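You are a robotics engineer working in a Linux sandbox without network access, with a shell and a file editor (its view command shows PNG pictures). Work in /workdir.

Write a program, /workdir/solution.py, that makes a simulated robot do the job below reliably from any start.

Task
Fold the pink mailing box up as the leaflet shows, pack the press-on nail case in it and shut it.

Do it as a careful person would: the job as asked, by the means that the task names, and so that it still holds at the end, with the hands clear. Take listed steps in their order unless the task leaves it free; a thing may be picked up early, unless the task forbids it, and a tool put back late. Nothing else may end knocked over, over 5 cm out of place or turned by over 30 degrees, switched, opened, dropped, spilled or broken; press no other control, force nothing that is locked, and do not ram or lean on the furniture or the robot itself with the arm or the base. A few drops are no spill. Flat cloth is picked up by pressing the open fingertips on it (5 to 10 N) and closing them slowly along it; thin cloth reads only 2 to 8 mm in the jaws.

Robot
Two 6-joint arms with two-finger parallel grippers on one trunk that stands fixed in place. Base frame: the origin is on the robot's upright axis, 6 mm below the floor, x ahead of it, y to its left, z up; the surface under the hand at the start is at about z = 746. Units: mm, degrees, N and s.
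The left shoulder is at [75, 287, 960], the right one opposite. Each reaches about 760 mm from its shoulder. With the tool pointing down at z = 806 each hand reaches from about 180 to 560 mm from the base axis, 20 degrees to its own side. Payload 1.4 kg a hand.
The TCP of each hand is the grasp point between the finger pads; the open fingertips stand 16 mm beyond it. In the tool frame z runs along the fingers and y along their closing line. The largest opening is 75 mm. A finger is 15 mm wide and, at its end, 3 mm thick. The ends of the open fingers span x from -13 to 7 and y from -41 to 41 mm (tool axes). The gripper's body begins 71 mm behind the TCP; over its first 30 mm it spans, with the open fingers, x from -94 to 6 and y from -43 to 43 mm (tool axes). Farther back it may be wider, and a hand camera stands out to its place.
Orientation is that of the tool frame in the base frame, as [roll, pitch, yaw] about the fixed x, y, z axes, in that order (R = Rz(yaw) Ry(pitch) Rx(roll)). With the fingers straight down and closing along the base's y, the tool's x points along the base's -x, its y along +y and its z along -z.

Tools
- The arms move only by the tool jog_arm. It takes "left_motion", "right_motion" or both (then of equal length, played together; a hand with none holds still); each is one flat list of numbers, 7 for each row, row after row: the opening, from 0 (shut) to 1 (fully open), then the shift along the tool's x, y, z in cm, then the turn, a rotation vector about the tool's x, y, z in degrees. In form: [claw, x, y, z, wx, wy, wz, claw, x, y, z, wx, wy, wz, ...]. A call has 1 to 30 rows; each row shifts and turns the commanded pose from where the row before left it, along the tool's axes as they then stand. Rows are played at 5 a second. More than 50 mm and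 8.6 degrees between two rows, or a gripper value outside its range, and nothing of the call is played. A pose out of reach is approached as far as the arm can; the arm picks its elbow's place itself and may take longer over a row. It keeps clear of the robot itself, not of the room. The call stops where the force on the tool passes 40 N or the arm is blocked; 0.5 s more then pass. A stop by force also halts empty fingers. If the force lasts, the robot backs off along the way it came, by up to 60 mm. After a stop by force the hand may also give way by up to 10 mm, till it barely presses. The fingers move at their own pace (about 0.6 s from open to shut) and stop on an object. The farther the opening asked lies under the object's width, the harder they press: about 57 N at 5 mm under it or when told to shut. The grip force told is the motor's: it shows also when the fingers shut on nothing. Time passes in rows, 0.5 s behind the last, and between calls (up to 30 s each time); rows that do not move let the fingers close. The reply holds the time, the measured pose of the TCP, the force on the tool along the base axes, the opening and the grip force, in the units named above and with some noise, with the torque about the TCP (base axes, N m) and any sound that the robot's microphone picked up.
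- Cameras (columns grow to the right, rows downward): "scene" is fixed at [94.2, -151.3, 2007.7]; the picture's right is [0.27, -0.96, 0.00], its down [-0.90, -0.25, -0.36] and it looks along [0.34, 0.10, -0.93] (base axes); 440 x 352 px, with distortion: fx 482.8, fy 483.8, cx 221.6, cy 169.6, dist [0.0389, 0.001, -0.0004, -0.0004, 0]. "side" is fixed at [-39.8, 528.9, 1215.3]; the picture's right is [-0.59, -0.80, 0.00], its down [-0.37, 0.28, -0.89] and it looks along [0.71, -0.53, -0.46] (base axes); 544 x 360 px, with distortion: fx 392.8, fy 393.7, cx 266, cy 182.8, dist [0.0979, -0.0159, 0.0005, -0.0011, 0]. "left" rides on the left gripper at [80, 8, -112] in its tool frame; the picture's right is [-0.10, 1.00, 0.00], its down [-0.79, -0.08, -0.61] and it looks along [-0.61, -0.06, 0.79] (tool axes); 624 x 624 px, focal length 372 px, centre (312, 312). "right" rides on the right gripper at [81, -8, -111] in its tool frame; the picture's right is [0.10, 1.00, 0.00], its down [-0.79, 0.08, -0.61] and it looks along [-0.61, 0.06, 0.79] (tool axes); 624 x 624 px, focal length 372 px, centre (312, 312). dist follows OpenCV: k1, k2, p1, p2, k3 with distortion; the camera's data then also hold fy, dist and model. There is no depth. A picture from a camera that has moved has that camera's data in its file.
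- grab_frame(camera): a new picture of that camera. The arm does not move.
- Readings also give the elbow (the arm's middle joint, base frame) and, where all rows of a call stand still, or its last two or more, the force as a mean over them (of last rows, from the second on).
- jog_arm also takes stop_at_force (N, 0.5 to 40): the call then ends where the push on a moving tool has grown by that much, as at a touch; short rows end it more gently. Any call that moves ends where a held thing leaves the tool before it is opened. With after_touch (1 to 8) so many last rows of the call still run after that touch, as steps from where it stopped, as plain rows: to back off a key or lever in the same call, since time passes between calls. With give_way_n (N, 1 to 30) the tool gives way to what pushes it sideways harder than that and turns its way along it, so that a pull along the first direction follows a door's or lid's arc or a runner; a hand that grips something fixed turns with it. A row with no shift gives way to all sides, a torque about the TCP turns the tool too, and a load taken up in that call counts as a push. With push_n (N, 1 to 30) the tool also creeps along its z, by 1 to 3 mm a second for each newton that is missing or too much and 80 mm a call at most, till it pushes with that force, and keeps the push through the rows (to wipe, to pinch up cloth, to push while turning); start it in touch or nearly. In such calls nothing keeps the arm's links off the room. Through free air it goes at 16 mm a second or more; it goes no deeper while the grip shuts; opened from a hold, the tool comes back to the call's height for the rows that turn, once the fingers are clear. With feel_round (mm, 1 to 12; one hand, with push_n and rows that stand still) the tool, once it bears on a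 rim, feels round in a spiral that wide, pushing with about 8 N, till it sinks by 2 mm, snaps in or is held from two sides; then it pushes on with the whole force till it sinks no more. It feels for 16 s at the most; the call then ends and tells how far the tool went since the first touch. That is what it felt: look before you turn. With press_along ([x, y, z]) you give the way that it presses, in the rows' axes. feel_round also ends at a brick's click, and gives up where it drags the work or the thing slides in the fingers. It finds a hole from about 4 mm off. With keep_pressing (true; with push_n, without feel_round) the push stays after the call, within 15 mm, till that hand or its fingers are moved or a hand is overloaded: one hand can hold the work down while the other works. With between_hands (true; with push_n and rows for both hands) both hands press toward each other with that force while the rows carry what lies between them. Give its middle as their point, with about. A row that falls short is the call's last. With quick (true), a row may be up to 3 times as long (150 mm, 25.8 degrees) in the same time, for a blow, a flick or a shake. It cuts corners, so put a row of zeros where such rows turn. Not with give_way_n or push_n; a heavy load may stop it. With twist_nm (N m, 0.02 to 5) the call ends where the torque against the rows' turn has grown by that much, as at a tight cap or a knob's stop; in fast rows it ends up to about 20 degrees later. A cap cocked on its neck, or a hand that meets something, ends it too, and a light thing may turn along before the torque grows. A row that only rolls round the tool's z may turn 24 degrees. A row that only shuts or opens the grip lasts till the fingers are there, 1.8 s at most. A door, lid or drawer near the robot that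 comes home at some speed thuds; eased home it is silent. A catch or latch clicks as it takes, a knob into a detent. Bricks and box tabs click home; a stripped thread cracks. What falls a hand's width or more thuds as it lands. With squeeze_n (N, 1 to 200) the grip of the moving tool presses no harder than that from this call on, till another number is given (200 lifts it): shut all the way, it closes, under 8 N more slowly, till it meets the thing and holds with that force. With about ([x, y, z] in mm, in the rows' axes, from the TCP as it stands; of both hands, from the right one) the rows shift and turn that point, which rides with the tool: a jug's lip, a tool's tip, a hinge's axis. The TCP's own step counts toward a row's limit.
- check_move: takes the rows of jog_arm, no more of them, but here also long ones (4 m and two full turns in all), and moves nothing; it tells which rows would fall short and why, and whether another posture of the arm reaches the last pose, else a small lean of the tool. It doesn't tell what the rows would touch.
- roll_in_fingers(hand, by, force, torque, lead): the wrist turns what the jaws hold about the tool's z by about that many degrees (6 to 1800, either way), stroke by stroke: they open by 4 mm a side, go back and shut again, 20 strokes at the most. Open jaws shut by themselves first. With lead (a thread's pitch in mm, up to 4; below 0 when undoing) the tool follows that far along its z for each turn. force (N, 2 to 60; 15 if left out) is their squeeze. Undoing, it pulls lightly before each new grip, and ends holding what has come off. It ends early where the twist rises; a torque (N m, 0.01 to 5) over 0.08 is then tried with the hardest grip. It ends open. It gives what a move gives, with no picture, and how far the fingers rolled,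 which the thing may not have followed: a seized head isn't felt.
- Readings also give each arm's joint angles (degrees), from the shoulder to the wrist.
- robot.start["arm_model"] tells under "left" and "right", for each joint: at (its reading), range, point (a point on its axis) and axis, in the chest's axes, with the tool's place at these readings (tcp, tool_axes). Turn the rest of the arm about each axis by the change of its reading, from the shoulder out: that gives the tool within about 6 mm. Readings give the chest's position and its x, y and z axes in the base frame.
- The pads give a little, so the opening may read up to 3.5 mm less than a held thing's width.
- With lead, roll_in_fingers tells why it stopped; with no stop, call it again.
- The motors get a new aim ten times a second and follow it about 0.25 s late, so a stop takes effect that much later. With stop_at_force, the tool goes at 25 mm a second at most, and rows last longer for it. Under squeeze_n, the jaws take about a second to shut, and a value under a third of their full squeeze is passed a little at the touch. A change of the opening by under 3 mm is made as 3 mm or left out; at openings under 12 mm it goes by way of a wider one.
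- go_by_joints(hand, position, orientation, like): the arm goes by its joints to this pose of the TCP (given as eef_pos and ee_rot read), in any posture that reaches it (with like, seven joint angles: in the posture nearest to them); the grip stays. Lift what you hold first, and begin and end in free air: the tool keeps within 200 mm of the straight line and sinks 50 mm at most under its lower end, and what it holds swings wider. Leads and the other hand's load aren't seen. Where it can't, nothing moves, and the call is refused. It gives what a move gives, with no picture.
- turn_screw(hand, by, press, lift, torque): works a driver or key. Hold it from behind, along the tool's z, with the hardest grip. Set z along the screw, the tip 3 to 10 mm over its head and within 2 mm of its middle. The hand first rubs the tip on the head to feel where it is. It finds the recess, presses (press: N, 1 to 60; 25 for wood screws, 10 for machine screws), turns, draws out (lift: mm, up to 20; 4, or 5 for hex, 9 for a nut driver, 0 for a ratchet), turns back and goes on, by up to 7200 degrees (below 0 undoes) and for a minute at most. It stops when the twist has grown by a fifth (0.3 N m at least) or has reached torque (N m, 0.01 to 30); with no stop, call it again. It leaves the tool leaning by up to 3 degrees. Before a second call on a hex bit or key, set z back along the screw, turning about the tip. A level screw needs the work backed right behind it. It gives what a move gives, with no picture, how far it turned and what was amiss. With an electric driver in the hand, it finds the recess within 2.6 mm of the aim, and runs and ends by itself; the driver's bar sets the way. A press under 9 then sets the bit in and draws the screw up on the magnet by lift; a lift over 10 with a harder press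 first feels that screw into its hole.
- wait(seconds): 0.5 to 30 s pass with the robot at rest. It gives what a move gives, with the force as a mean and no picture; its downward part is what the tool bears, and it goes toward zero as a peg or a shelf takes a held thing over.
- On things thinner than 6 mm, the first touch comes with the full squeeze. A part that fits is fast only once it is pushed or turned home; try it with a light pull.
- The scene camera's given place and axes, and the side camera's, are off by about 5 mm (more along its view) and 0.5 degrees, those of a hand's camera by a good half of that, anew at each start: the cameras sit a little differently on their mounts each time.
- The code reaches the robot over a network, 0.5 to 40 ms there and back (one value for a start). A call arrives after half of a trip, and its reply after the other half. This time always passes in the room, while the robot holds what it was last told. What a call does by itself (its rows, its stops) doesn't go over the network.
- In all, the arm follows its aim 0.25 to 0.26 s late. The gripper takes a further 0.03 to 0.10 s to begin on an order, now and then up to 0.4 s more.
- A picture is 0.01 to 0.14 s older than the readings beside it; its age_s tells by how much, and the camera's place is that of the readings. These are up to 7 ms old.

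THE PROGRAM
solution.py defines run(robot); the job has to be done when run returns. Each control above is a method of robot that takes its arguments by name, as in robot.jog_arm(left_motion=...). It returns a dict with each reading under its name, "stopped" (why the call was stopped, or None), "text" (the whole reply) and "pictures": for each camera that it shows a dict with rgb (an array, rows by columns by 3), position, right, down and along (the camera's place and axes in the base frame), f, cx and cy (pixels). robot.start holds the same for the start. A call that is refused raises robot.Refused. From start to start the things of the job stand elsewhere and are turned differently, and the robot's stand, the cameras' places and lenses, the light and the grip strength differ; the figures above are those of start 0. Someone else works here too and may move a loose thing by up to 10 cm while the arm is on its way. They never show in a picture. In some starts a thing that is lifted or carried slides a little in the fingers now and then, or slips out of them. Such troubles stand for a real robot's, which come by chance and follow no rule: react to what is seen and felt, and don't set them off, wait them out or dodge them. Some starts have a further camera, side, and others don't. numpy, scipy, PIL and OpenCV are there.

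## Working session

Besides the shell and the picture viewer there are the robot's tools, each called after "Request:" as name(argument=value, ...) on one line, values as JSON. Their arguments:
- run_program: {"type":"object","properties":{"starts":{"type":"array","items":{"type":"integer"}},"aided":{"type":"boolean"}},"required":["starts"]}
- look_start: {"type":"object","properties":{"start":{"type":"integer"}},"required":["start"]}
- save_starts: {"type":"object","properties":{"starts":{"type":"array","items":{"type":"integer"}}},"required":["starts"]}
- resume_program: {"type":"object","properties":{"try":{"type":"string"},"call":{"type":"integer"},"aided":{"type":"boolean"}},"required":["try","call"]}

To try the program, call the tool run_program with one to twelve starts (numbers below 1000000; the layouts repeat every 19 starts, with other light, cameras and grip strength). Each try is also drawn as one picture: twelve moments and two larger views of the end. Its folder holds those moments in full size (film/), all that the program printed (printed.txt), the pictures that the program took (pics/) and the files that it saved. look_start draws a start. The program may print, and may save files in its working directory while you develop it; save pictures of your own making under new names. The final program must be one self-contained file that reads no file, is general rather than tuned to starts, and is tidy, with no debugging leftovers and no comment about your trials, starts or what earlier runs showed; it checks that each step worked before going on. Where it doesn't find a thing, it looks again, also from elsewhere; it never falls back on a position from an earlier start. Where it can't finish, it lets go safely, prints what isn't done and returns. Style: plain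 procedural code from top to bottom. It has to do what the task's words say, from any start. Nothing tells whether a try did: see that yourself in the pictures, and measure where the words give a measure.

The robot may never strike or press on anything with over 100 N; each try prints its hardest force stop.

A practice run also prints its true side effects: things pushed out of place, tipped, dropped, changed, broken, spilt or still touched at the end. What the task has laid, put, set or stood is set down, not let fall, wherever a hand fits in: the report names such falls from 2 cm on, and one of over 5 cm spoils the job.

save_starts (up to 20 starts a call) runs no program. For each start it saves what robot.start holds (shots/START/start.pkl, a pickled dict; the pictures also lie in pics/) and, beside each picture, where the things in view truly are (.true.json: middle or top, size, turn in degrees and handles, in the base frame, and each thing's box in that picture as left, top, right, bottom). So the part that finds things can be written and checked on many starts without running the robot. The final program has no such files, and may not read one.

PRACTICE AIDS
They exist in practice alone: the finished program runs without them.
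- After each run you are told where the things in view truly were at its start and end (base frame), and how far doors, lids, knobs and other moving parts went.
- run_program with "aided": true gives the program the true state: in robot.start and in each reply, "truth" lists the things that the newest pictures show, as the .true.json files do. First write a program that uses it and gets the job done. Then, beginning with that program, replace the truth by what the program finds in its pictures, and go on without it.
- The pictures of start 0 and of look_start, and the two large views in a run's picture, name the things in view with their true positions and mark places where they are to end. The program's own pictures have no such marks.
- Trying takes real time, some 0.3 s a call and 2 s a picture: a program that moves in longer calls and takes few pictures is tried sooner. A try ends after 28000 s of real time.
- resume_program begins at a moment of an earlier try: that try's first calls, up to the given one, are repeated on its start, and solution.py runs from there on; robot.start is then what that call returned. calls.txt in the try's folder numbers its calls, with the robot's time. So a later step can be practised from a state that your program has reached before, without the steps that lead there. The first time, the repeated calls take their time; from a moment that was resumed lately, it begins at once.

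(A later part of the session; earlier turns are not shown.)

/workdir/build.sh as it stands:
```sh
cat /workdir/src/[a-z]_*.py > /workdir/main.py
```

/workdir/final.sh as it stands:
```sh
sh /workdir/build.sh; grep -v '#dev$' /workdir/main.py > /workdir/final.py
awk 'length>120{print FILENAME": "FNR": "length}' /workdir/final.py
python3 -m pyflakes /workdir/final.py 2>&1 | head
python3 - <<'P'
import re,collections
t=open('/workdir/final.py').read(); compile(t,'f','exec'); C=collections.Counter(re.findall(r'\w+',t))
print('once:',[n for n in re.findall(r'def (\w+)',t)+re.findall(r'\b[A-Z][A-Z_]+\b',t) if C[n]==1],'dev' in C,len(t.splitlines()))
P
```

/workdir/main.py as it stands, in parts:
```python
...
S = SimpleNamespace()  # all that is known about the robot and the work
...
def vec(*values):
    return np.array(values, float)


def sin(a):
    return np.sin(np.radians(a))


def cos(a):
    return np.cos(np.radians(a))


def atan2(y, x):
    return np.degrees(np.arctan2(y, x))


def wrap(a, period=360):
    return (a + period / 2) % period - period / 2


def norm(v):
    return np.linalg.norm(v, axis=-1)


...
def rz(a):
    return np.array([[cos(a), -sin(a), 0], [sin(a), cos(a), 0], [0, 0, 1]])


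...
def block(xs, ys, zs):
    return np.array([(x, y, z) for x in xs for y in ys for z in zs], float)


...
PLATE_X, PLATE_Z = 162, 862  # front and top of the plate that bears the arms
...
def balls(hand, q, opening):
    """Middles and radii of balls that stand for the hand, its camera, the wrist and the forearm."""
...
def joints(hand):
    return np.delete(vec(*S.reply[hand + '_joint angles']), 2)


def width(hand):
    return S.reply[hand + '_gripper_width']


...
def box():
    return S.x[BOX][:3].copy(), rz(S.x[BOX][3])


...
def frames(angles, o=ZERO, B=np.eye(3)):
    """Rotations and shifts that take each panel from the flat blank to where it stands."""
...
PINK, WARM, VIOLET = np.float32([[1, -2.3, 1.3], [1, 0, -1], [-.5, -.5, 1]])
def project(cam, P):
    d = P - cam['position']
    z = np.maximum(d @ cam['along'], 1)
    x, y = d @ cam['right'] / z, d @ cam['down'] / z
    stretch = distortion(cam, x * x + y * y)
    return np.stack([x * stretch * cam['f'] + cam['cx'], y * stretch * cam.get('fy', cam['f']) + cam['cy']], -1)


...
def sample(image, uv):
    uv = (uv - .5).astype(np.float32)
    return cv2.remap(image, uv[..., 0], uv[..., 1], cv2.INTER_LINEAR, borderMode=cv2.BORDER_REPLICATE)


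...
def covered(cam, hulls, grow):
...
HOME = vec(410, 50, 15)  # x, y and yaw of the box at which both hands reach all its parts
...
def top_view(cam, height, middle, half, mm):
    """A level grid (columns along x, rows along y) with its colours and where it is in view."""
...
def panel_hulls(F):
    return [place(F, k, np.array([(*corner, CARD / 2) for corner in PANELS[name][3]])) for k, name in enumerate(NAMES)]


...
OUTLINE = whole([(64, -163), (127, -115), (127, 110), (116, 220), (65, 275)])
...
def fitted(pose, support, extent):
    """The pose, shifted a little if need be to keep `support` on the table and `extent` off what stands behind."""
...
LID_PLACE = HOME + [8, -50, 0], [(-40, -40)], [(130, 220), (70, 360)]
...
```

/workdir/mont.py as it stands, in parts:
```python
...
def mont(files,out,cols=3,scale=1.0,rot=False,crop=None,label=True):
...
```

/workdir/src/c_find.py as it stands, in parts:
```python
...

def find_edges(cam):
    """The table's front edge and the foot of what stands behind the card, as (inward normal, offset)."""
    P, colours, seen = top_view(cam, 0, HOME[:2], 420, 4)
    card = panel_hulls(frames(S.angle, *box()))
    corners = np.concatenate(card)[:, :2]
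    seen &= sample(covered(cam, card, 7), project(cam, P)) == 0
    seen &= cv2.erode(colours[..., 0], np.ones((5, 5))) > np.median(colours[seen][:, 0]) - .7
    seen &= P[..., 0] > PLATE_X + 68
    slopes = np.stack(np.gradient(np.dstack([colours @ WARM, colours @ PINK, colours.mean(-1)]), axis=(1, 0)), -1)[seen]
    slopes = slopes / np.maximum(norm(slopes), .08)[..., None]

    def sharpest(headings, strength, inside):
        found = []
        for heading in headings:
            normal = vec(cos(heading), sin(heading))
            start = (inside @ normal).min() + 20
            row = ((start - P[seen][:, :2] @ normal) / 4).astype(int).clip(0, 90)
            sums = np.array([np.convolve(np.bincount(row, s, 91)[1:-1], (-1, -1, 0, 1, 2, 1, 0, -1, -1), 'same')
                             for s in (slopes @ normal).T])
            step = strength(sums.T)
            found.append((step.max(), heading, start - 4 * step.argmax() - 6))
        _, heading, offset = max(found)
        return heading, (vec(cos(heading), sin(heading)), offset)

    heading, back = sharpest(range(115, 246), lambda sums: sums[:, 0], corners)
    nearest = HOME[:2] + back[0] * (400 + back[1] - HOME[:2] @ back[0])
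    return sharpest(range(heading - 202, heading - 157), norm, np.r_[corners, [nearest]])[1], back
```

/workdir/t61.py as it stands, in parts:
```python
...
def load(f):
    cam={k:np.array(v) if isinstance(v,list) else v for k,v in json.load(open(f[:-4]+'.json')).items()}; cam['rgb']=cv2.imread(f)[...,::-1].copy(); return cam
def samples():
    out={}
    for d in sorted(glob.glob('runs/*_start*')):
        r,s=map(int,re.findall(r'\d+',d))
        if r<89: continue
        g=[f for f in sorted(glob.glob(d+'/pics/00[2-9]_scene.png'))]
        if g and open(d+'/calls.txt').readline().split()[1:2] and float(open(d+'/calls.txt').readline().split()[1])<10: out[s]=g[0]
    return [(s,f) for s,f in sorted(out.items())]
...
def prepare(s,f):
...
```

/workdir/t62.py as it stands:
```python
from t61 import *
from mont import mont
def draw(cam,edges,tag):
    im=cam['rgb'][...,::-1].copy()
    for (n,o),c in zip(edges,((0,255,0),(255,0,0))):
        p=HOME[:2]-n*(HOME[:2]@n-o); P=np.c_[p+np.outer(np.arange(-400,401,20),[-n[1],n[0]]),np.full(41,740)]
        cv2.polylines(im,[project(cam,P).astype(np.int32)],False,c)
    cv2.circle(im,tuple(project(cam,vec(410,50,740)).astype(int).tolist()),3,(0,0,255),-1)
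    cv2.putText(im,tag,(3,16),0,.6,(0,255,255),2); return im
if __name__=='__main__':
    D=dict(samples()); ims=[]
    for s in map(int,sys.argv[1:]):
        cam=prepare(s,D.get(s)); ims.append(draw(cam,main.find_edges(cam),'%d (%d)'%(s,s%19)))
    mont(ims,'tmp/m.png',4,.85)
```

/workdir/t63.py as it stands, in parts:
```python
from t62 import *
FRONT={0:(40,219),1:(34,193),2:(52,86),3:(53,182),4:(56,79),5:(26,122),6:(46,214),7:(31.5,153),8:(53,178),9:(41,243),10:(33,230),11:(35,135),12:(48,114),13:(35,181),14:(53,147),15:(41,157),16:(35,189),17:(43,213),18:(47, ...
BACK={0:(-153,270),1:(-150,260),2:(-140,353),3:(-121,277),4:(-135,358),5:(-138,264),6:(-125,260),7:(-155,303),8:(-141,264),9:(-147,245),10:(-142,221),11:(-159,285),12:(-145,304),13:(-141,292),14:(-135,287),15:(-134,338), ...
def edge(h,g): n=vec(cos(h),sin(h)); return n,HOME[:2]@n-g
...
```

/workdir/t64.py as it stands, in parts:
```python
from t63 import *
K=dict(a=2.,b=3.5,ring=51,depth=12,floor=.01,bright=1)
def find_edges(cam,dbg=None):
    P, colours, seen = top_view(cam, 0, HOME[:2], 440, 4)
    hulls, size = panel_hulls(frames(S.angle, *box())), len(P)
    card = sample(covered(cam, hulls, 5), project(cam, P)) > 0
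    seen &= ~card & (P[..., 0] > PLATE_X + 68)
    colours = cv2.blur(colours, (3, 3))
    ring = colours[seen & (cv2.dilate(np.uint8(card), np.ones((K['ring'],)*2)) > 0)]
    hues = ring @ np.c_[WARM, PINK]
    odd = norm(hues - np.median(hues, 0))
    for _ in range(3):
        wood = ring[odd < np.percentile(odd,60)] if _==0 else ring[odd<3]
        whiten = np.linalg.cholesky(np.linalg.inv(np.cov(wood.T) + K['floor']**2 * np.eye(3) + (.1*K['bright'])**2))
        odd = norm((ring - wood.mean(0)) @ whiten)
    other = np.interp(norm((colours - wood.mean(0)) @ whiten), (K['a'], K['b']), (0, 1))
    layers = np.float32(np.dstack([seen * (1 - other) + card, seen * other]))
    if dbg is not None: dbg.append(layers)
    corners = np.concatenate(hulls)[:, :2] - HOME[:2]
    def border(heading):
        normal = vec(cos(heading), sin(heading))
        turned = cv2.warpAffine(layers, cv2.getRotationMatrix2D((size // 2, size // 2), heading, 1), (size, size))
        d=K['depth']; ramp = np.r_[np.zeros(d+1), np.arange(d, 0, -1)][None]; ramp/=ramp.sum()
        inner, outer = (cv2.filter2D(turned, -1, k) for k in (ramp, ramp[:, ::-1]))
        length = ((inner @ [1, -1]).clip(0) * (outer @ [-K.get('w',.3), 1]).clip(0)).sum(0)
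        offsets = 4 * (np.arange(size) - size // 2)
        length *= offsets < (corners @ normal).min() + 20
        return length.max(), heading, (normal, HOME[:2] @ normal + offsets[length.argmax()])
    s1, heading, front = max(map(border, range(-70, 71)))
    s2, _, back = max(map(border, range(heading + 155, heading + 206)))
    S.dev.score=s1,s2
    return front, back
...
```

```bash
cd /workdir && cat > t65.py <<'EOF'
from t64 import *
import t64
D=dict(samples()); ims=[]
for a in sys.argv[1:]:
    s=int(a.rstrip('s')); cam=prepare(s,None if a[-1]=='s' else D[s]); dbg=[]; e=t64.find_edges(cam,dbg)
    ims.append(cv2.resize(draw(cam,e,'%s (%d)'%(a,s%19)),(300,240),interpolation=cv2.INTER_AREA))
    L=dbg[0]; ims.append(cv2.resize((np.dstack([L[...,0]*0,L[...,0],L[...,1]])*255).astype(np.uint8)[::-1],(240,240)))
rows=[np.hstack(ims[i:i+2]) for i in range(0,len(ims),2)]
mont(rows,'tmp/m.png',3,1)
EOF
python3 t65.py 5 10 16 28 62 137 128 121 131
```

```text
(no output)
```

View /workdir/tmp/m.png

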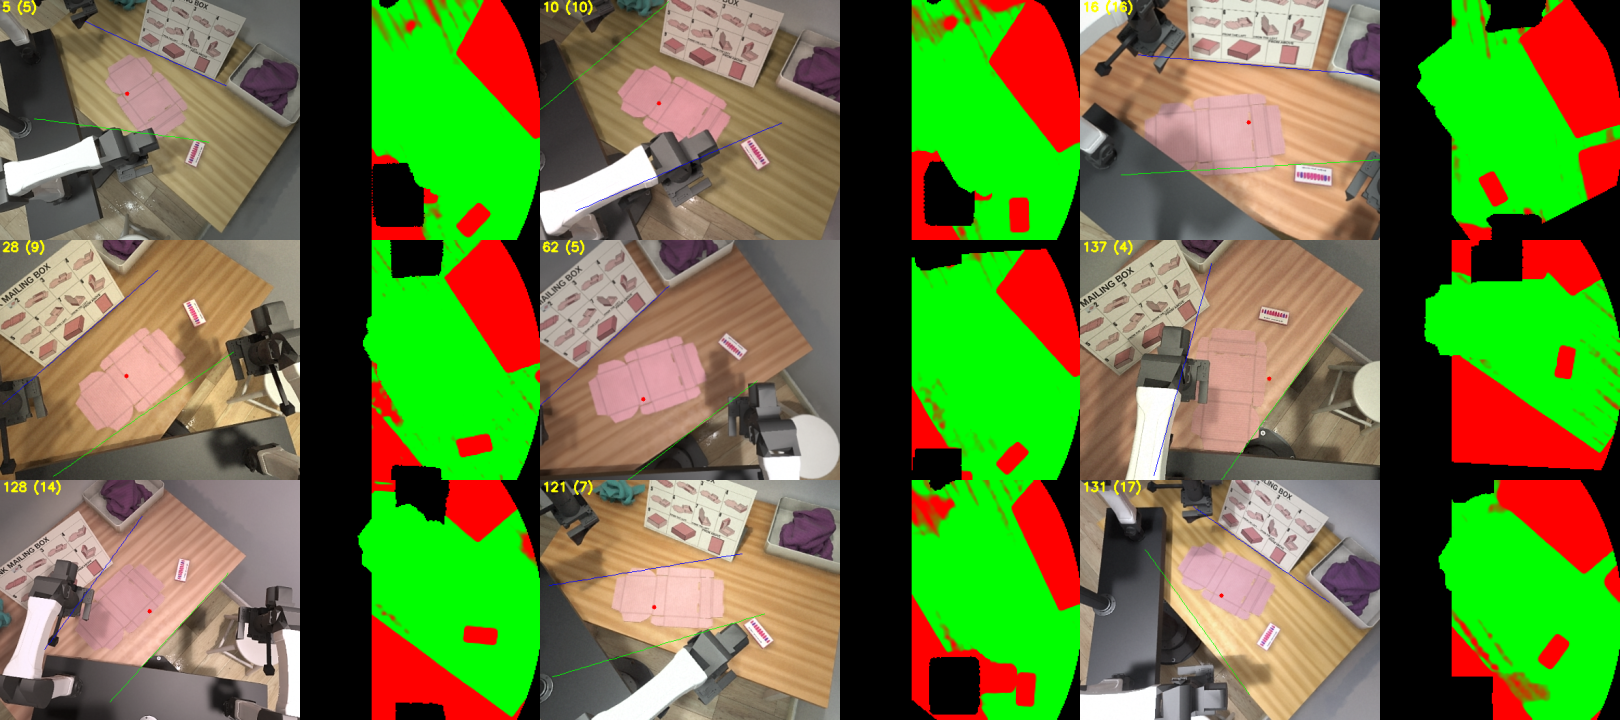

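```bash
cd /workdir && python3 - <<'EOF'
s=open('t63.py').read().replace('5:(26,122)','5:(31,202)'); open('t63.py','w').write(s)
s=open('t64.py').read()
s=s.replace("""    seen &= ~card & (P[..., 0] > PLATE_X + 68)
""","""    arms = [(middles[:, None] + radii[:, None, None] * block(*[(-1, 1)] * 3)).reshape(-1, 3)
            for hand in HANDS for middles, radii in [balls(hand, joints(hand), width(hand))]]
    seen &= ~card & (P[..., 0] > PLATE_X + 68) & (sample(covered(cam, arms, 0), project(cam, P)) == 0)
""")
s=s.replace("def border(heading):","def border(heading,lam):").replace("""        length *= offsets < (corners @ normal).min() + 20
""","""        length -= lam * np.cumsum(turned[..., 0].sum(0)) + 999 * (offsets > (corners @ normal).min() + 20)
""").replace("max(map(border, range(-70, 71)))","max(border(h,K['lf']) for h in range(-70, 71))").replace("max(map(border, range(heading + 155, heading + 206)))","max(border(h,K['lb']) for h in range(heading + 155, heading + 206))")
s=s.replace("K=dict(a=2.,b=3.5,","K=dict(lf=.1,lb=.01,a=3.,b=5,")
open('t64.py','w').write(s)
EOF
time python3 t64.py
```

```text
{'lf': 0.1, 'lb': 0.01, 'a': 3.0, 'b': 5, 'ring': 51, 'depth': 12, 'floor': 0.01, 'bright': 1} 142 rms [13.6 86.1 12.5 30.8] min score [[0. 0. 0.]
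 [2. 5. 6.]]
   3 [  3.   1.  13. 106.   1.   3.   3.  73.]
   4 [  4.   1.  14. 341.   0.   2.   1.  19.]
   10 [ 10.   1.  -8. -38.  -0.  -9.   8.  80.]
   13 [13.  1. 20. 95.  1. -4.  8. 83.]
   14 [ 14.   1.   1.   5.  -8. 125. 121.  18.]
   16 [ 16.   1.  35. 243.  15.  23.   0.  17.]
   17 [ 17.   1.  -2. -25.   1.  11.  67. 102.]
   16 [ 35.   1.  10. 239.   0.  -5.   1. 100.]
   18 [ 37.   1. -24. 114.   2.  -4.   4.  48.]
   16 [ 54.   1.  35. 251.  15.  27.   0.  15.]
   3 [ 79.   1.  -5. 258.   4. -13.   0.  53.]
   8 [ 84.   1.  15. 262.   4.   8.   0.  41.]
   13 [ 89.   1.  24. 231.   0.   8.   4.  75.]
   16 [ 92.   1.  35. 251.  15.  39.   0.  15.]
   14 [109.   1.   0.  -7.  33.  53. 129.   6.]
   16 [111.   1.  35. 251.  15.  23.   0.  21.]
   2 [116.   1. -36.  66.   0.  11.   8.  62.]
   8 [122.   1.   0.  10.  29.  -4.  95.  22.]
   12 [126.   1.   1.  -2.  39.  32. 130.  11.]
   14 [128.   1.   1.   5.   8.  17. 125.  16.]
   16 [130.   1.  14. 251.   0.   3.   0.  96.]
   3 [  3.   0. -31.  18. -33. 135.   0.  11.]
   4 [23.  0.  7. 41.  0. 10. 27. 55.]
   14 [ 33.   0.   0.  -3.  -3. 133. 126.   8.]
   17 [ 17.   0.  -2. -25.   2.  11. 103.  87.]
   16 [ 35.   0. -83. 231. -53. 179.   7.   7.]
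   9 [   9.    0.    0.    5.   28. -105.   74.    8.]
   2 [  2.   0.  17. 134.   4.   7.   8.  36.]
   11 [11.  0.  1. 17. 27. 91. 26.  2.]
   13 [ 13.   0.  23. 131.   1.  -4.   8.  44.]
   14 [ 14.   0.   1.   9.  -5. 125.  46.  16.]
   12 [ 31.   0.   1.  14.  34.  -8. 115.   8.]
   3 [ 22.   0.   0.  -2.  10.  -5. 114.  11.]
   18 [ 37.   0. -35.  98.   3.  -4.   9.  40.]
   16 [ 16.   0. -81. 243. -98.  11.   0.  30.]
   4 [  4.   0. -11. 361.  24. -10.   0.   5.]
   0 [ 38.   0.  30. 209.  18.  14.   0.  18.]
real	0m12.440s
user	0m23.256s
sys	0m0.665s
```

```bash
cd /workdir && cat > t66.py <<'EOF'
from t63 import *
# precompute per-heading profiles
H=np.arange(-70,276)
def profiles(a):
    cam=prepare(*a)
    P, colours, seen = top_view(cam, 0, HOME[:2], 440, 4)
    hulls, size = panel_hulls(frames(S.angle, *box())), len(P)
    card = sample(covered(cam, hulls, 6), project(cam, P)) > 0
    arms = [m + r * block(*[(-1, 1)] * 3) for hand in HANDS for m, r in zip(*balls(hand, joints(hand), width(hand)))]
    seen &= ~card & (P[..., 0] > PLATE_X + 68)
    seen2 = seen & (sample(covered(cam, arms, 4), project(cam, P)) == 0)
    lit = cv2.erode(colours[..., 0], np.ones((5, 5))) > np.median(colours[seen][:, 0]) - .7
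    slopes = np.stack(np.gradient(np.dstack([colours @ WARM, colours @ PINK, colours.mean(-1)]), axis=(1, 0)), -1)
    slopes = slopes / np.maximum(norm(slopes), .08)[..., None]
    hues = cv2.blur(colours @ np.c_[WARM, PINK], (3, 3))
    odd = norm(hues - np.median(hues[seen2 & (cv2.dilate(np.uint8(card), np.ones((41,41))) > 0)], 0))
    L=[]
    for lo,hi in ((.06,.14),(.1,.2),(.15,.3)):
        other=np.interp(odd,(lo,hi),(0,1)); L+=[seen2*(1-other)+card,seen2*other]
    L=np.float32(np.dstack(L)); corners = np.concatenate(hulls)[:, :2] - HOME[:2]; out=[]
    d=12; ramp = np.r_[np.zeros(d+1), np.arange(d, 0, -1)][None]; ramp/=ramp.sum(); offsets = 4 * (np.arange(size) - size // 2)
    for h in H:
        n=vec(cos(h),sin(h)); M=cv2.getRotationMatrix2D((size // 2, size // 2), float(h), 1); row=[]
        for m in (seen&lit,seen2):
            s=cv2.warpAffine(np.float32(slopes@n*m[...,None]),M,(size,size)).sum(0)
            s=np.array([np.convolve(c,(-1,-1,0,1,2,1,0,-1,-1),'same') for c in s.T]); row+=[norm(s.T),s[0]]
        for i in range(3):
            t=cv2.warpAffine(np.ascontiguousarray(L[...,2*i:2*i+2]),M,(size,size)); inner,outer=(cv2.filter2D(t,-1,k) for k in (ramp,ramp[:,::-1]))
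            row+=[((inner@[1,-1]).clip(0)*(outer@[-.3,1]).clip(0)).sum(0),np.cumsum(t[...,0].sum(0)),np.cumsum(t[...,1].sum(0))]
        row+=[offsets>(corners@n).min()+20]; out.append(row)
    return np.float32(out)[...,:130]
if __name__=='__main__':
    A=samples()+[(int(s),None) for s in os.listdir('shots')]
    new=[a for a in A if a not in CACHE]
    if new: CACHE.update({a:b for a,b,e in Pool(2).map(one,new)}); pickle.dump(CACHE,open('tmp/boxes.pkl','wb'))
    pickle.dump((A,np.array(Pool(2).map(profiles,A))),open('tmp/prof.pkl','wb'))
EOF
time python3 t66.py
cat > t67.py <<'EOF'
from t66 import *
import itertools
A,PR=pickle.load(open('tmp/prof.pkl','rb')); G=440-4*np.arange(130)
TF=np.array([FRONT[a[0]%19] for a in A]); TB=np.array([BACK[a[0]%19] for a in A])
def pick(sc):
    i=sc.reshape(len(sc),-1).argmax(1); return np.c_[H[i//130],G[i%130]]
def front(g,wg,c,wc,lam):
    p=PR[:,:141]; return pick(wg*p[:,:,2*g]+wc*p[:,:,4+3*c]-lam*p[:,:,5+3*c]-9999*p[:,:,13])
def back(F,g,wg,c,wc,lam,mu,span=22,pr=0):
    p=PR; d=np.abs(H[None]-F[:,:1]-180)[...,None]; return pick(wg*p[:,:,2*g+1]+wc*p[:,:,4+3*c]-lam*p[:,:,5+3*c]+mu*p[:,:,6+3*c]-9999*p[:,:,13]-9999*(d>span)-pr*d)
def lst(E,T,a,b): return ' '.join('%d%s(L%d):%d,%d'%(x[0],'' if x[1] else 's',x[0]%19,*e) for x,e in zip(A,np.c_[wrap(E[:,0]-T[:,0]),E[:,1]-T[:,1]]) if abs(e[0])>a or abs(e[1])>b)
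if __name__=='__main__':
    R=[]
    for k in itertools.product((0,1),(1,),(0,1,2),(0,1,2,4),(0,.003,.01,.03)):
        E=front(*k); e=E-TF; R.append((((abs(e[:,0])>8)|(e[:,1]>25)).sum(),(e[:,1]<-25).sum(),k))
    R.sort(key=lambda r:3*r[0]+r[1])
    for r in R[:10]: print(r)
    print([r for r in R if r[2][2:]==(0,0,0)]); print(lst(front(*R[0][2]),TF,5,25))
EOF
python3 t67.py
```

```text
(np.int64(3), np.int64(7), (1, 1, 1, 4, 0.01))
(np.int64(3), np.int64(8), (1, 1, 1, 2, 0.01))
(np.int64(2), np.int64(12), (0, 1, 1, 4, 0.01))
(np.int64(4), np.int64(7), (1, 1, 1, 2, 0.03))
(np.int64(4), np.int64(7), (1, 1, 1, 4, 0.03))
(np.int64(1), np.int64(17), (0, 1, 1, 4, 0))
(np.int64(1), np.int64(17), (0, 1, 1, 4, 0.003))
(np.int64(4), np.int64(8), (1, 1, 0, 2, 0.03))
(np.int64(3), np.int64(11), (1, 1, 1, 4, 0.003))
(np.int64(3), np.int64(12), (0, 1, 1, 2, 0.03))
[(np.int64(5), np.int64(24), (1, 1, 0, 0, 0)), (np.int64(5), np.int64(38), (0, 1, 0, 0, 0))]
5(L5):-5,-82 10(L10):2,-94 13(L13):-3,-53 34(L15):5,27 48(L10):-5,-90 95(L0):-5,-87 119(L5):-5,-82 35s(L16):-19,47 13s(L13):-2,-49 16s(L16):35,195
real	3m10.993s
user	6m9.603s
sys	0m1.682s
```

```bash
cd /workdir && cat > t68.py <<'EOF'
from t67 import *
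F=front(1,1,1,4,.01); R=[]
for k in itertools.product((1,),(0,1),(1,2),(0,1,4),(0,.01,.03),(0,.01,.03,.1),(22,),(0,1,2)):
    if k[1]==0 and k[3]==0: continue
    E=back(F,*k); e=np.c_[wrap(E[:,0]-TB[:,0]),E[:,1]-TB[:,1]]; R.append((int(((abs(e[:,0])>8)|(abs(e[:,1])>28)).sum()),abs(e).max(0),k))
R.sort(key=lambda r:r[0]+r[1][1]/50)
for r in R[:8]: print(r)
print([r for r in R if r[2]==(1,1,1,4,.01,0,22,0)]); print(lst(back(F,*R[0][2]),TB,7,25)); print(lst(back(F,1,1,1,4,.01,0,22,0),TB,7,25))
EOF
python3 t68.py
```

```text
(7, array([ 34., 105.]), (1, 0, 2, 1, 0, 0, 22, 0))
(7, array([ 34., 105.]), (1, 0, 2, 4, 0, 0, 22, 0))
(7, array([ 34., 105.]), (1, 0, 2, 4, 0, 0.01, 22, 0))
(7, array([ 27., 105.]), (1, 1, 1, 4, 0.01, 0.01, 22, 0))
(7, array([ 28., 105.]), (1, 1, 1, 4, 0.01, 0.03, 22, 0))
(7, array([ 28., 105.]), (1, 1, 1, 4, 0.01, 0.1, 22, 1))
(8, array([28., 93.]), (1, 1, 1, 4, 0.03, 0, 22, 0))
(8, array([28., 93.]), (1, 1, 1, 4, 0.03, 0.01, 22, 0))
[(8, array([ 27., 105.]), (1, 1, 1, 4, 0.01, 0, 22, 0))]
14(L14):27,5 68(L11):1,27 89(L13):-2,28 99(L4):8,2 109(L14):22,1 3s(L3):8,-5 35s(L16):-17,31 9s(L9):27,-105 14s(L14):26,13 31s(L12):34,-8 16s(L16):21,19
12(L12):4,28 109(L14):9,21 33s(L14):10,17 35s(L16):-15,23 9s(L9):27,-105 14s(L14):8,93 31s(L12):18,16 22s(L3):-11,23 12s(L12):4,28 16s(L16):21,19
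```

```bash
cd /workdir && python3 - <<'EOF'
s=open('src/c_find.py').read()
i=s.index('def find_edges(cam):')
s=s[:i]+'''def find_edges(cam):
    """The table's front edge and the foot of what stands behind the card, as (inward normal, offset).

    Each is a sharp straight line beyond the card that has the table's hue on its near side only.
    """
    P, colours, seen = top_view(cam, 0, HOME[:2], 440, 4)
    panels, size = panel_hulls(frames(S.angle, *box())), len(P)
    arms = [middle + radius * block(*[(-1, 1)] * 3) for hand in HANDS
            for middle, radius in zip(*balls(hand, joints(hand), width(hand)))]
    card, arm = (sample(covered(cam, hulls, grow), project(cam, P)) > 0 for hulls, grow in ((panels, 6), (arms, 4)))
    seen &= ~card & ~arm & (P[..., 0] > PLATE_X + 68)
    tones = np.dstack([colours @ WARM, colours @ PINK, colours.mean(-1)])
    slopes = np.stack(np.gradient(tones, axis=(1, 0)), -1) * seen[..., None, None]
    slopes /= np.maximum(norm(slopes), .08)[..., None]
    hues, by_card = cv2.blur(tones, (3, 3))[..., :2], cv2.dilate(np.uint8(card), np.ones((41, 41))) > 0
    other = np.interp(norm(hues - np.median(hues[seen & by_card], 0)), (.1, .2), (0, 1)) * seen
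    table = seen - other + card
    offsets, ramp = 4 * (np.arange(size) - size // 2), np.r_[np.zeros(13), np.arange(12, 0, -1) / 78][None]

    def best_at(heading):
        normal, turn = vec(cos(heading), sin(heading)), cv2.getRotationMatrix2D((size // 2, size // 2), heading, 1)
        rise, on, off = (cv2.warpAffine(layer, turn, (size, size)) for layer in (slopes @ normal, table, other))
        sharp = norm(cv2.filter2D(rise.sum(0), -1, vec(-1, -1, 0, 1, 2, 1, 0, -1, -1)))
        border = cv2.filter2D(on - off, -1, ramp).clip(0) * cv2.filter2D(off - .3 * on, -1, ramp[:, ::-1]).clip(0)
        score = sharp + 4 * border.sum(0) - np.cumsum(on.sum(0)) / 100
        score[offsets > ((np.concatenate(panels)[:, :2] - HOME[:2]) @ normal).min() + 20] = -np.inf
        return score.max(), heading, (normal, HOME[:2] @ normal + offsets[score.argmax()])

    _, inward, front = max(map(best_at, range(-70, 71)))
    return front, max(map(best_at, range(inward + 158, inward + 203)))[2]
'''
open('src/c_find.py','w').write(s)
EOF
sh build.sh; python3 - <<'EOF'
print([k*19+l for k in range(20,25) for l in (2,4,18,12)]); print([k*19+l for k in range(25,29) for l in (2,4,18,11,7)])
EOF
```

```text
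[382, 384, 398, 392, 401, 403, 417, 411, 420, 422, 436, 430, 439, 441, 455, 449, 458, 460, 474, 468]
[477, 479, 493, 486, 482, 496, 498, 512, 505, 501, 515, 517, 531, 524, 520, 534, 536, 550, 543, 539]
```

Request:
save_starts(starts=[382,384,398,392,401,403,417,411,420,422,436,430,439,441,455,449,458,460,474,468])

```text
shots/382: start.pkl, pics/000_scene.true.json, pics/000_right.true.json, pics/000_left.true.json, pics/000_side.true.json
shots/384: start.pkl, pics/000_scene.true.json, pics/000_right.true.json, pics/000_left.true.json, pics/000_side.true.json
shots/398: start.pkl, pics/000_scene.true.json, pics/000_right.true.json, pics/000_left.true.json, pics/000_side.true.json
shots/392: start.pkl, pics/000_scene.true.json, pics/000_right.true.json, pics/000_left.true.json, pics/000_side.true.json
shots/401: start.pkl, pics/000_scene.true.json, pics/000_right.true.json, pics/000_left.true.json, pics/000_side.true.json
shots/403: start.pkl, pics/000_scene.true.json, pics/000_right.true.json, pics/000_left.true.json, pics/000_side.true.json
shots/417: start.pkl, pics/000_scene.true.json, pics/000_right.true.json, pics/000_left.true.json, pics/000_side.true.json
shots/411: start.pkl, pics/000_scene.true.json, pics/000_right.true.json, pics/000_left.true.json, pics/000_side.true.json
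shots/420: start.pkl, pics/000_scene.true.json, pics/000_right.true.json, pics/000_left.true.json, pics/000_side.true.json
shots/422: start.pkl, pics/000_scene.true.json, pics/000_right.true.json, pics/000_left.true.json, pics/000_side.true.json
shots/436: start.pkl, pics/000_scene.true.json, pics/000_right.true.json, pics/000_left.true.json, pics/000_side.true.json
shots/430: start.pkl, pics/000_scene.true.json, pics/000_right.true.json, pics/000_left.true.json, pics/000_side.true.json
shots/439: start.pkl, pics/000_scene.true.json, pics/000_right.true.json, pics/000_left.true.json, pics/000_side.true.json
shots/441: start.pkl, pics/000_scene.true.json, pics/000_right.true.json, pics/000_left.true.json, pics/000_side.true.json
shots/455: start.pkl, pics/000_scene.true.json, pics/000_right.true.json, pics/000_left.true.json, pics/000_side.true.json
shots/449: start.pkl, pics/000_scene.true.json, pics/000_right.true.json, pics/000_left.true.json, pics/000_side.true.json
shots/458: start.pkl, pics/000_scene.true.json, pics/000_right.true.json, pics/000_left.true.json, pics/000_side.true.json
shots/460: start.pkl, pics/000_scene.true.json, pics/000_right.true.json, pics/000_left.true.json, pics/000_side.true.json
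shots/474: start.pkl, pics/000_scene.true.json, pics/000_right.true.json, pics/000_left.true.json, pics/000_side.true.json
shots/468: start.pkl, pics/000_scene.true.json, pics/000_right.true.json, pics/000_left.true.json, pics/000_side.true.json
```

Request:
save_starts(starts=[477,479,493,486,482,496,498,512,505,501,515,517,531,524,520,534,536,550,543,539])

```text
shots/477: start.pkl, pics/000_scene.true.json, pics/000_right.true.json, pics/000_left.true.json, pics/000_side.true.json
shots/479: start.pkl, pics/000_scene.true.json, pics/000_right.true.json, pics/000_left.true.json, pics/000_side.true.json
shots/493: start.pkl, pics/000_scene.true.json, pics/000_right.true.json, pics/000_left.true.json, pics/000_side.true.json
shots/486: start.pkl, pics/000_scene.true.json, pics/000_right.true.json, pics/000_left.true.json, pics/000_side.true.json
shots/482: start.pkl, pics/000_scene.true.json, pics/000_right.true.json, pics/000_left.true.json, pics/000_side.true.json
shots/496: start.pkl, pics/000_scene.true.json, pics/000_right.true.json, pics/000_left.true.json, pics/000_side.true.json
shots/498: start.pkl, pics/000_scene.true.json, pics/000_right.true.json, pics/000_left.true.json, pics/000_side.true.json
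shots/512: start.pkl, pics/000_scene.true.json, pics/000_right.true.json, pics/000_left.true.json, pics/000_side.true.json
shots/505: start.pkl, pics/000_scene.true.json, pics/000_right.true.json, pics/000_left.true.json, pics/000_side.true.json
shots/501: start.pkl, pics/000_scene.true.json, pics/000_right.true.json, pics/000_left.true.json, pics/000_side.true.json
shots/515: start.pkl, pics/000_scene.true.json, pics/000_right.true.json, pics/000_left.true.json, pics/000_side.true.json
shots/517: start.pkl, pics/000_scene.true.json, pics/000_right.true.json, pics/000_left.true.json, pics/000_side.true.json
shots/531: start.pkl, pics/000_scene.true.json, pics/000_right.true.json, pics/000_left.true.json, pics/000_side.true.json
shots/524: start.pkl, pics/000_scene.true.json, pics/000_right.true.json, pics/000_left.true.json, pics/000_side.true.json
shots/520: start.pkl, pics/000_scene.true.json, pics/000_right.true.json, pics/000_left.true.json, pics/000_side.true.json
shots/534: start.pkl, pics/000_scene.true.json, pics/000_right.true.json, pics/000_left.true.json, pics/000_side.true.json
shots/536: start.pkl, pics/000_scene.true.json, pics/000_right.true.json, pics/000_left.true.json, pics/000_side.true.json
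shots/550: start.pkl, pics/000_scene.true.json, pics/000_right.true.json, pics/000_left.true.json, pics/000_side.true.json
shots/543: start.pkl, pics/000_scene.true.json, pics/000_right.true.json, pics/000_left.true.json, pics/000_side.true.json
shots/539: start.pkl, pics/000_scene.true.json, pics/000_right.true.json, pics/000_left.true.json, pics/000_side.true.json
```

```bash
cd /workdir && cat > t69.py <<'EOF'
from t63 import *
import time
def err(a):
    cam=prepare(*a); t=time.process_time(); S.edges=e=main.find_edges(cam); t=time.process_time()-t; l=a[0]%19
    tn,to=edge(*FRONT[l]); gaps=[]; sh=[]
    for pl,pts in (((HOME,[(-86,0),(-30,-95)],OUTLINE),[(-86,0),(4,-102)]),((HOME,[(-15,-125)],OUTLINE),[(0,-119)]),(LID_PLACE,[(0,0)])):
        g=fitted(*pl); sh.append(norm((g-pl[0])[:2])); gaps+=[[(g[:2]+rz(g[2])[:2,:2]@p)@n-o for n,o in (e[0],(tn,to))] for p in pts]
    return np.r_[a[0],bool(a[1]),[v for (n,o),(h,g) in zip(e,(FRONT[l],BACK[l])) for v in (wrap(atan2(n[1],n[0])-h),HOME[:2]@n-o-g)],np.min(gaps,0),max(sh),t]
if __name__=='__main__':
    A=samples()+[(int(s),None) for s in os.listdir('shots')]
    new=[a for a in A if a not in CACHE]
    if new: CACHE.update({a:b for a,b,e in Pool(2).map(one,new)}); pickle.dump(CACHE,open('tmp/boxes.pkl','wb'))
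    R=np.array(Pool(2).map(err,A)); print(len(R),'parked',int(R[:,1].sum()),'least gaps',np.sort(R[:,6:8],0)[:5].T.round(),'time',R[:,-1].max())
    for r in R:
        if abs(r[2])>6 or abs(r[3])>28 or abs(r[4])>9 or abs(r[5])>30 or r[7]<20: print('  L%d'%(int(r[0])%19),r[:9].round())
EOF
time python3 t69.py
```

```text
182 parked 101 least gaps [[30. 31. 32. 32. 32.]
 [24. 25. 25. 28. 28.]] time 0.671241000000002
  L5 [  5.   1.  -5. -82.   1.   0.  36. 119.   0.]
  L10 [ 10.   1.   2. -94.  -0.  -9.  45. 138.  13.]
  L13 [ 13.   1.  -3. -53.   0.  -4.  46. 100.   0.]
  L14 [ 14.   1.   0.   1.   7. -51.  56.  55.  32.]
  L10 [ 48.   1.  -5. -90.  -0.   3.  56. 148.   0.]
  L18 [ 94.   1.   0. -10.  17.  28.  32.  42.  32.]
  L0 [ 95.   1.  -5. -87.   0.   2.  51. 141.   0.]
  L14 [109.   1.   0.  -7.  10.   5.  67.  74.   0.]
  L5 [119.   1.  -5. -82.  -0.  -0.  36. 119.   0.]
  L12 [126.   1.   0.  -2.  11.  -4.  40.  42.   8.]
  L4 [137.   1.  -1.  -3.   8. -50.  43.  45.  49.]
  L14 [ 33.   0.   0.  -3.   6. -39.  64.  67.  16.]
  L4 [403.   0.   0. -11.   9. -42.  41.  52.  57.]
  L16 [ 35.   0. -19.  47. -15.  23. 150. 108.   0.]
  L9 [  9.   0.  -1.   1.   4. -93. 102. 101.  79.]
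  L18 [436.   0.   1. -26.  14.   4.  32.  57.  49.]
  L13 [ 13.   0.  -2. -49.   1.  -4.  50. 100.   0.]
  L14 [ 14.   0.   0.   1.   5. -43.  68.  67.  16.]
  L18 [550.   0.   0. -18.  17.  36.  30.  48.  41.]
  L4 [118.   0.   0.  -3.   8. -42.  42.  45.  49.]
  L12 [31.  0.  0. 10. 10. 20. 52. 42.  0.]
  L3 [ 22.   0.   0.  10. -11.  23. 119. 109.   0.]
  L12 [411.   0.   0.   6.  10.  28.  48.  42.   0.]
  L12 [430.   0.   1.  10.  10.  24.  53.  42.   0.]
  L4 [384.   0.  -1.   1.  10. -54.  42.  40.  44.]
  L16 [ 16.   0.  35. 195.  21.  19. 263.  91.  36.]
  L4 [  4.   0.  -1.   1.   9. -54.  42.  40.  44.]
real	1m23.751s
user	2m40.765s
sys	0m1.128s
```

```bash
cd /workdir && sh final.sh; cp final.py solution.py; cp final.py tmp/final_125.py; python3 -c "import solution"; awk 'length>120' solution.py | wc -l
```

```text
python3.13: No module named pyflakes
once: ['run', 'INTER_LINEAR', 'BORDER_REPLICATE', 'BORDER_CONSTANT'] False 1687
0
```

Request:
run_program(starts=[137,133,134,136,138,139,141,142,151,154,156])

```text
start 137: the program ran to its end; ended at 1164 s after 555 calls; force stops 0; side effects: none; picture: runs/127_start137/film.png
truly, at the start (base frame, mm): pink mailing box middle [437.0, 188.0, 737.0], turned 89.0 degrees; press-on nail case middle [662.0, 37.0, 746.0], turned -99.0 degrees; pink mailing box inside top [435.0, 188.0, 738.0], turned 89.0 degrees; pink mailing box right back ear middle [348.0, 297.0, 737.0], turned to 0.0 degrees (shut 90.0, open 0.0); pink mailing box right lid wing middle [259.0, 289.0, 737.0], turned to 0.0 degrees (shut 90.0, open 0.0); pink mailing box back wall middle [346.0, 190.0, 737.0], turned to -0.0 degrees (shut 90.0, open 0.0); pink mailing box lid middle [260.0, 191.0,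 737.0], turned to -0.0 degrees (shut 90.0, open 0.0); pink mailing box left lid wing middle [256.0, 93.0, 737.0], turned to 0.0 degrees (shut 90.0, open 0.0); pink mailing box left back ear middle [345.0, 82.0, 737.0], turned to 0.0 degrees (shut 90.0, open 0.0); pink mailing box right side middle [438.0, 296.0, 737.0], turned to 0.0 degrees (shut 90.0, open 0.0); pink mailing box lid flap middle [179.0, 192.0, 737.0], turned to 0.0 degrees (shut 90.0, open 0.0); pink mailing box left side middle [435.0, 80.0, 737.0], turned to 0.0 degrees (shut 90.0, open 0.0); pink mailing box right front ear middle [531.0, 295.0, 737.0], turned to -0.0 degrees (shut 90.0, open 0.0); pink mailing box front wall middle [528.0, 187.0, 737.0], turned to -0.0 degrees (shut 90.0, open 0.0); pink mailing box wall top middle [552.0, 186.0, 737.0], turned to -0.0 degrees (shut 90.0, open 0.0); pink mailing box inner wall middle [577.0, 186.0, 737.0], turned to 0.0 degrees (shut 90.0, open 0.0)
truly, at the end (base frame, mm): pink mailing box middle [434.0, 33.0, 737.0], turned 15.0 degrees; press-on nail case middle [432.0, 37.0, 749.0], turned -164.0 degrees; pink mailing box inside top [433.0, 35.0, 738.0], turned 15.0 degrees; pink mailing box left back ear middle [356.0, 81.0, 758.0], turned to 89.3 degrees (shut 90.0, open 0.0); pink mailing box back wall middle [415.0, 101.0, 758.0], turned to 87.1 degrees (shut 90.0, open 0.0); pink mailing box right back ear middle [476.0, 114.0, 758.0], turned to 89.3 degrees (shut 90.0, open 0.0); pink mailing box left front ear middle [393.0, -46.0, 759.0], turned to 89.5 degrees (shut 90.0, open 0.0); pink mailing box lid middle [432.0, 40.0, 779.0], turned to 93.4 degrees (shut 90.0, open 0.0); pink mailing box left lid wing middle [355.0, 17.0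, 763.0], turned to 97.6 degrees (shut 90.0, open 0.0); pink mailing box wall top middle [451.0, -30.0, 780.0], turned to 90.8 degrees (shut 90.0, open 0.0); pink mailing box left side middle [350.0, 11.0, 758.0], turned to 89.5 degrees (shut 90.0, open 0.0); pink mailing box front wall middle [452.0, -33.0, 758.0], turned to 89.3 degrees (shut 90.0, open 0.0); pink mailing box inner wall middle [450.0, -27.0, 759.0], turned to 88.2 degrees (shut 90.0, open 0.0); pink mailing box lid flap middle [449.0, -22.0, 761.0], turned to 86.1 degrees (shut 90.0, open 0.0); pink mailing box right lid wing middle [510.0, 59.0, 763.0], turned to 96.2 degrees (shut 90.0, open 0.0); leaflet middle [608.0, 502.0, 868.0], turned -45.0 degrees
truly, parts that move: pink mailing box right back ear turns from 90 (shut) to 0 (open) degrees: 0 at the start, -18.8 to 172 on the way, 89.3 at the end; pink mailing box right lid wing turns from 90 (shut) to 0 (open) degrees: 0 at the start, 0 to 172 on the way, 96.2 at the end; pink mailing box back wall turns from 90 (shut) to 0 (open) degrees: -0 at the start, -0.6 to 90.7 on the way, 87.1 at the end; pink mailing box lid turns from 90 (shut) to 0 (open) degrees: -0 at the start, -0 to 93.4 on the way, 93.4 at the end; pink mailing box left lid wing turns from 90 (shut) to 0 (open) degrees: 0 at the start, 0 to 172 on the way, 97.6 at the end; pink mailing box left back ear turns from 90 (shut) to 0 (open) degrees: 0 at the start, -22.1 to 172 on the way, 89.3 at the end; pink mailing box right side turns from 90 (shut) to 0 (open) degrees: 0 at the start, 0 to 142.6 on the way, 89.6 at the end; pink mailing box lid flap turns from 90 (shut) to 0 (open) degrees: 0 at the start, 0 to 126 on the way, 86.1 at the end
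Trouble with the front ears: it does not look done

start 133: the program ran to its end; ended at 1042 s after 500 calls; force stops 0; side effects: none; picture: runs/127_start133/film.png
truly, at the start (base frame, mm): pink mailing box middle [484.0, 27.0, 748.0], turned 38.0 degrees; press-on nail case middle [670.0, -242.0, 757.0], turned -140.0 degrees; pink mailing box inside top [482.0, 29.0, 749.0], turned 38.0 degrees; pink mailing box left lid wing middle [296.0, 107.0, 748.0], turned to 0.0 degrees (shut 90.0, open 0.0); pink mailing box left back ear middle [343.0, 31.0, 748.0], turned to 0.0 degrees (shut 90.0, open 0.0); pink mailing box lid middle [374.0, 165.0, 748.0], turned to 0.0 degrees (shut 90.0, open 0.0); pink mailing box lid flap middle [324.0, 229.0, 748.0], turned to 0.0 degrees (shut 90.0, open 0.0); pink mailing box left side middle [399.0, -40.0, 748.0], turned to 0.0 degrees (shut 90.0, open 0.0); pink mailing box back wall middle [427.0, 98.0, 748.0], turned to -0.0 degrees (shut 90.0, open 0.0); pink mailing box left front ear middle [456.0, -113.0, 748.0], turned to -0.0 degrees (shut 90.0, open 0.0); pink mailing box right lid wing middle [449.0, 228.0, 748.0], turned to 0.0 degrees (shut 90.0, open 0.0); pink mailing box right back ear middle [512.0, 165.0, 748.0], turned to 0.0 degrees (shut 90.0, open 0.0); pink mailing box front wall middle [540.0, -44.0, 748.0], turned to -0.0 degrees (shut 90.0, open 0.0); pink mailing box wall top middle [555.0, -63.0, 748.0], turned to -0.0 degrees (shut 90.0, open 0.0); pink mailing box inner wall middle [570.0, -83.0, 748.0], turned to 0.0 degrees (shut 90.0, open 0.0); pink mailing box right side middle [568.0, 94.0, 748.0], turned to 0.0 degrees (shut 90.0, open 0.0)
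truly, at the end (base frame, mm): pink mailing box middle [429.0, -6.0, 748.0], turned 14.0 degrees; press-on nail case middle [425.0, -4.0, 760.0], turned -166.0 degrees; pink mailing box inside top [429.0, -5.0, 749.0], turned 14.0 degrees; pink mailing box left front ear middle [388.0, -85.0, 770.0], turned to 89.5 degrees (shut 90.0, open 0.0); pink mailing box wall top middle [446.0, -70.0, 791.0], turned to 90.7 degrees (shut 90.0, open 0.0); pink mailing box back wall middle [412.0, 62.0, 770.0], turned to 87.3 degrees (shut 90.0, open 0.0); pink mailing box left back ear middle [353.0, 42.0, 770.0], turned to 89.3 degrees (shut 90.0, open 0.0); pink mailing box front wall middle [446.0, -73.0, 770.0], turned to 89.3 degrees (shut 90.0, open 0.0); pink mailing box inner wall middle [445.0, -67.0, 770.0], turned to 88.3 degrees (shut 90.0, open 0.0); pink mailing box left side middle [345.0, -28.0, 770.0], turned to 89.6 degrees (shut 90.0, open 0.0); pink mailing box lid flap middle [444.0, -62.0, 769.0], turned to 84.5 degrees (shut 90.0, open 0.0); pink mailing box left lid wing middle [351.0, -21.0, 772.0], turned to 97.2 degrees (shut 90.0, open 0.0); pink mailing box right back ear middle [473.0, 73.0, 770.0], turned to 89.4 degrees (shut 90.0, open 0.0); pink mailing box lid middle [428.0, 1.0, 788.0], turned to 95.0 degrees (shut 90.0, open 0.0); pink mailing box right front ear middle [503.0, -55.0, 770.0], turned to 89.5 degrees (shut 90.0, open 0.0); teal towel middle [442.0, 613.0, 775.0], its own corners [[346.0, 699.0, 747.0], [460.0, 612.0, 747.0], [576.0, 610.0, 747.0], [386.0, 647.0, 811.0]], 17% lying open
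truly, parts that move: pink mailing box left lid wing turns from 90 (shut) to 0 (open) degrees: 0 at the start, 0 to 172 on the way, 97.2 at the end; pink mailing box left back ear turns from 90 (shut) to 0 (open) degrees: 0 at the start, -10.9 to 172 on the way, 89.3 at the end; pink mailing box lid turns from 90 (shut) to 0 (open) degrees: 0 at the start, -0.2 to 95 on the way, 95 at the end; pink mailing box lid flap turns from 90 (shut) to 0 (open) degrees: 0 at the start, 0 to 126.1 on the way, 84.5 at the end; pink mailing box left side turns from 90 (shut) to 0 (open) degrees: 0 at the start, 0 to 139.7 on the way, 89.6 at the end; pink mailing box back wall turns from 90 (shut) to 0 (open) degrees: -0 at the start, -0.6 to 90.8 on the way, 87.3 at the end; pink mailing box left front ear turns from 90 (shut) to 0 (open) degrees: -0 at the start, -10.9 to 172 on the way, 89.5 at the end; pink mailing box right lid wing turns from 90 (shut) to 0 (open) degrees: 0 at the start, 0 to 172 on the way, 91.6 at the end

start 134: the program ran to its end; ended at 1084 s after 527 calls; force stops 0; side effects: none; picture: runs/127_start134/film.png
truly, at the start (base frame, mm): pink mailing box middle [491.0, 52.0, 736.0], turned 46.0 degrees; press-on nail case middle [602.0, -168.0, 746.0], turned 167.0 degrees; pink mailing box inside top [490.0, 53.0, 738.0], turned 46.0 degrees; pink mailing box left lid wing middle [294.0, 105.0, 736.0], turned to 0.0 degrees (shut 90.0, open 0.0); pink mailing box left back ear middle [352.0, 36.0, 736.0], turned to 0.0 degrees (shut 90.0, open 0.0); pink mailing box lid middle [364.0, 174.0, 736.0], turned to 0.0 degrees (shut 90.0, open 0.0); pink mailing box back wall middle [426.0, 115.0, 736.0], turned to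 -0.0 degrees (shut 90.0, open 0.0); pink mailing box lid flap middle [305.0, 230.0, 736.0], turned to 0.0 degrees (shut 90.0, open 0.0); pink mailing box left side middle [417.0, -26.0, 736.0], turned to 0.0 degrees (shut 90.0, open 0.0); pink mailing box right lid wing middle [430.0, 247.0, 736.0], turned to 0.0 degrees (shut 90.0, open 0.0); pink mailing box right back ear middle [501.0, 192.0, 736.0], turned to 0.0 degrees (shut 90.0, open 0.0); pink mailing box left front ear middle [484.0, -90.0, 736.0], turned to -0.0 degrees (shut 90.0, open 0.0); pink mailing box right side middle [566.0, 130.0, 736.0], turned to 0.0 degrees (shut 90.0, open 0.0); pink mailing box front wall middle [557.0, -11.0, 736.0], turned to -0.0 degrees (shut 90.0, open 0.0); pink mailing box wall top middle [575.0, -28.0, 736.0], turned to -0.0 degrees (shut 90.0, open 0.0); pink mailing box inner wall middle [593.0, -45.0, 736.0], turned to 0.0 degrees (shut 90.0, open 0.0)
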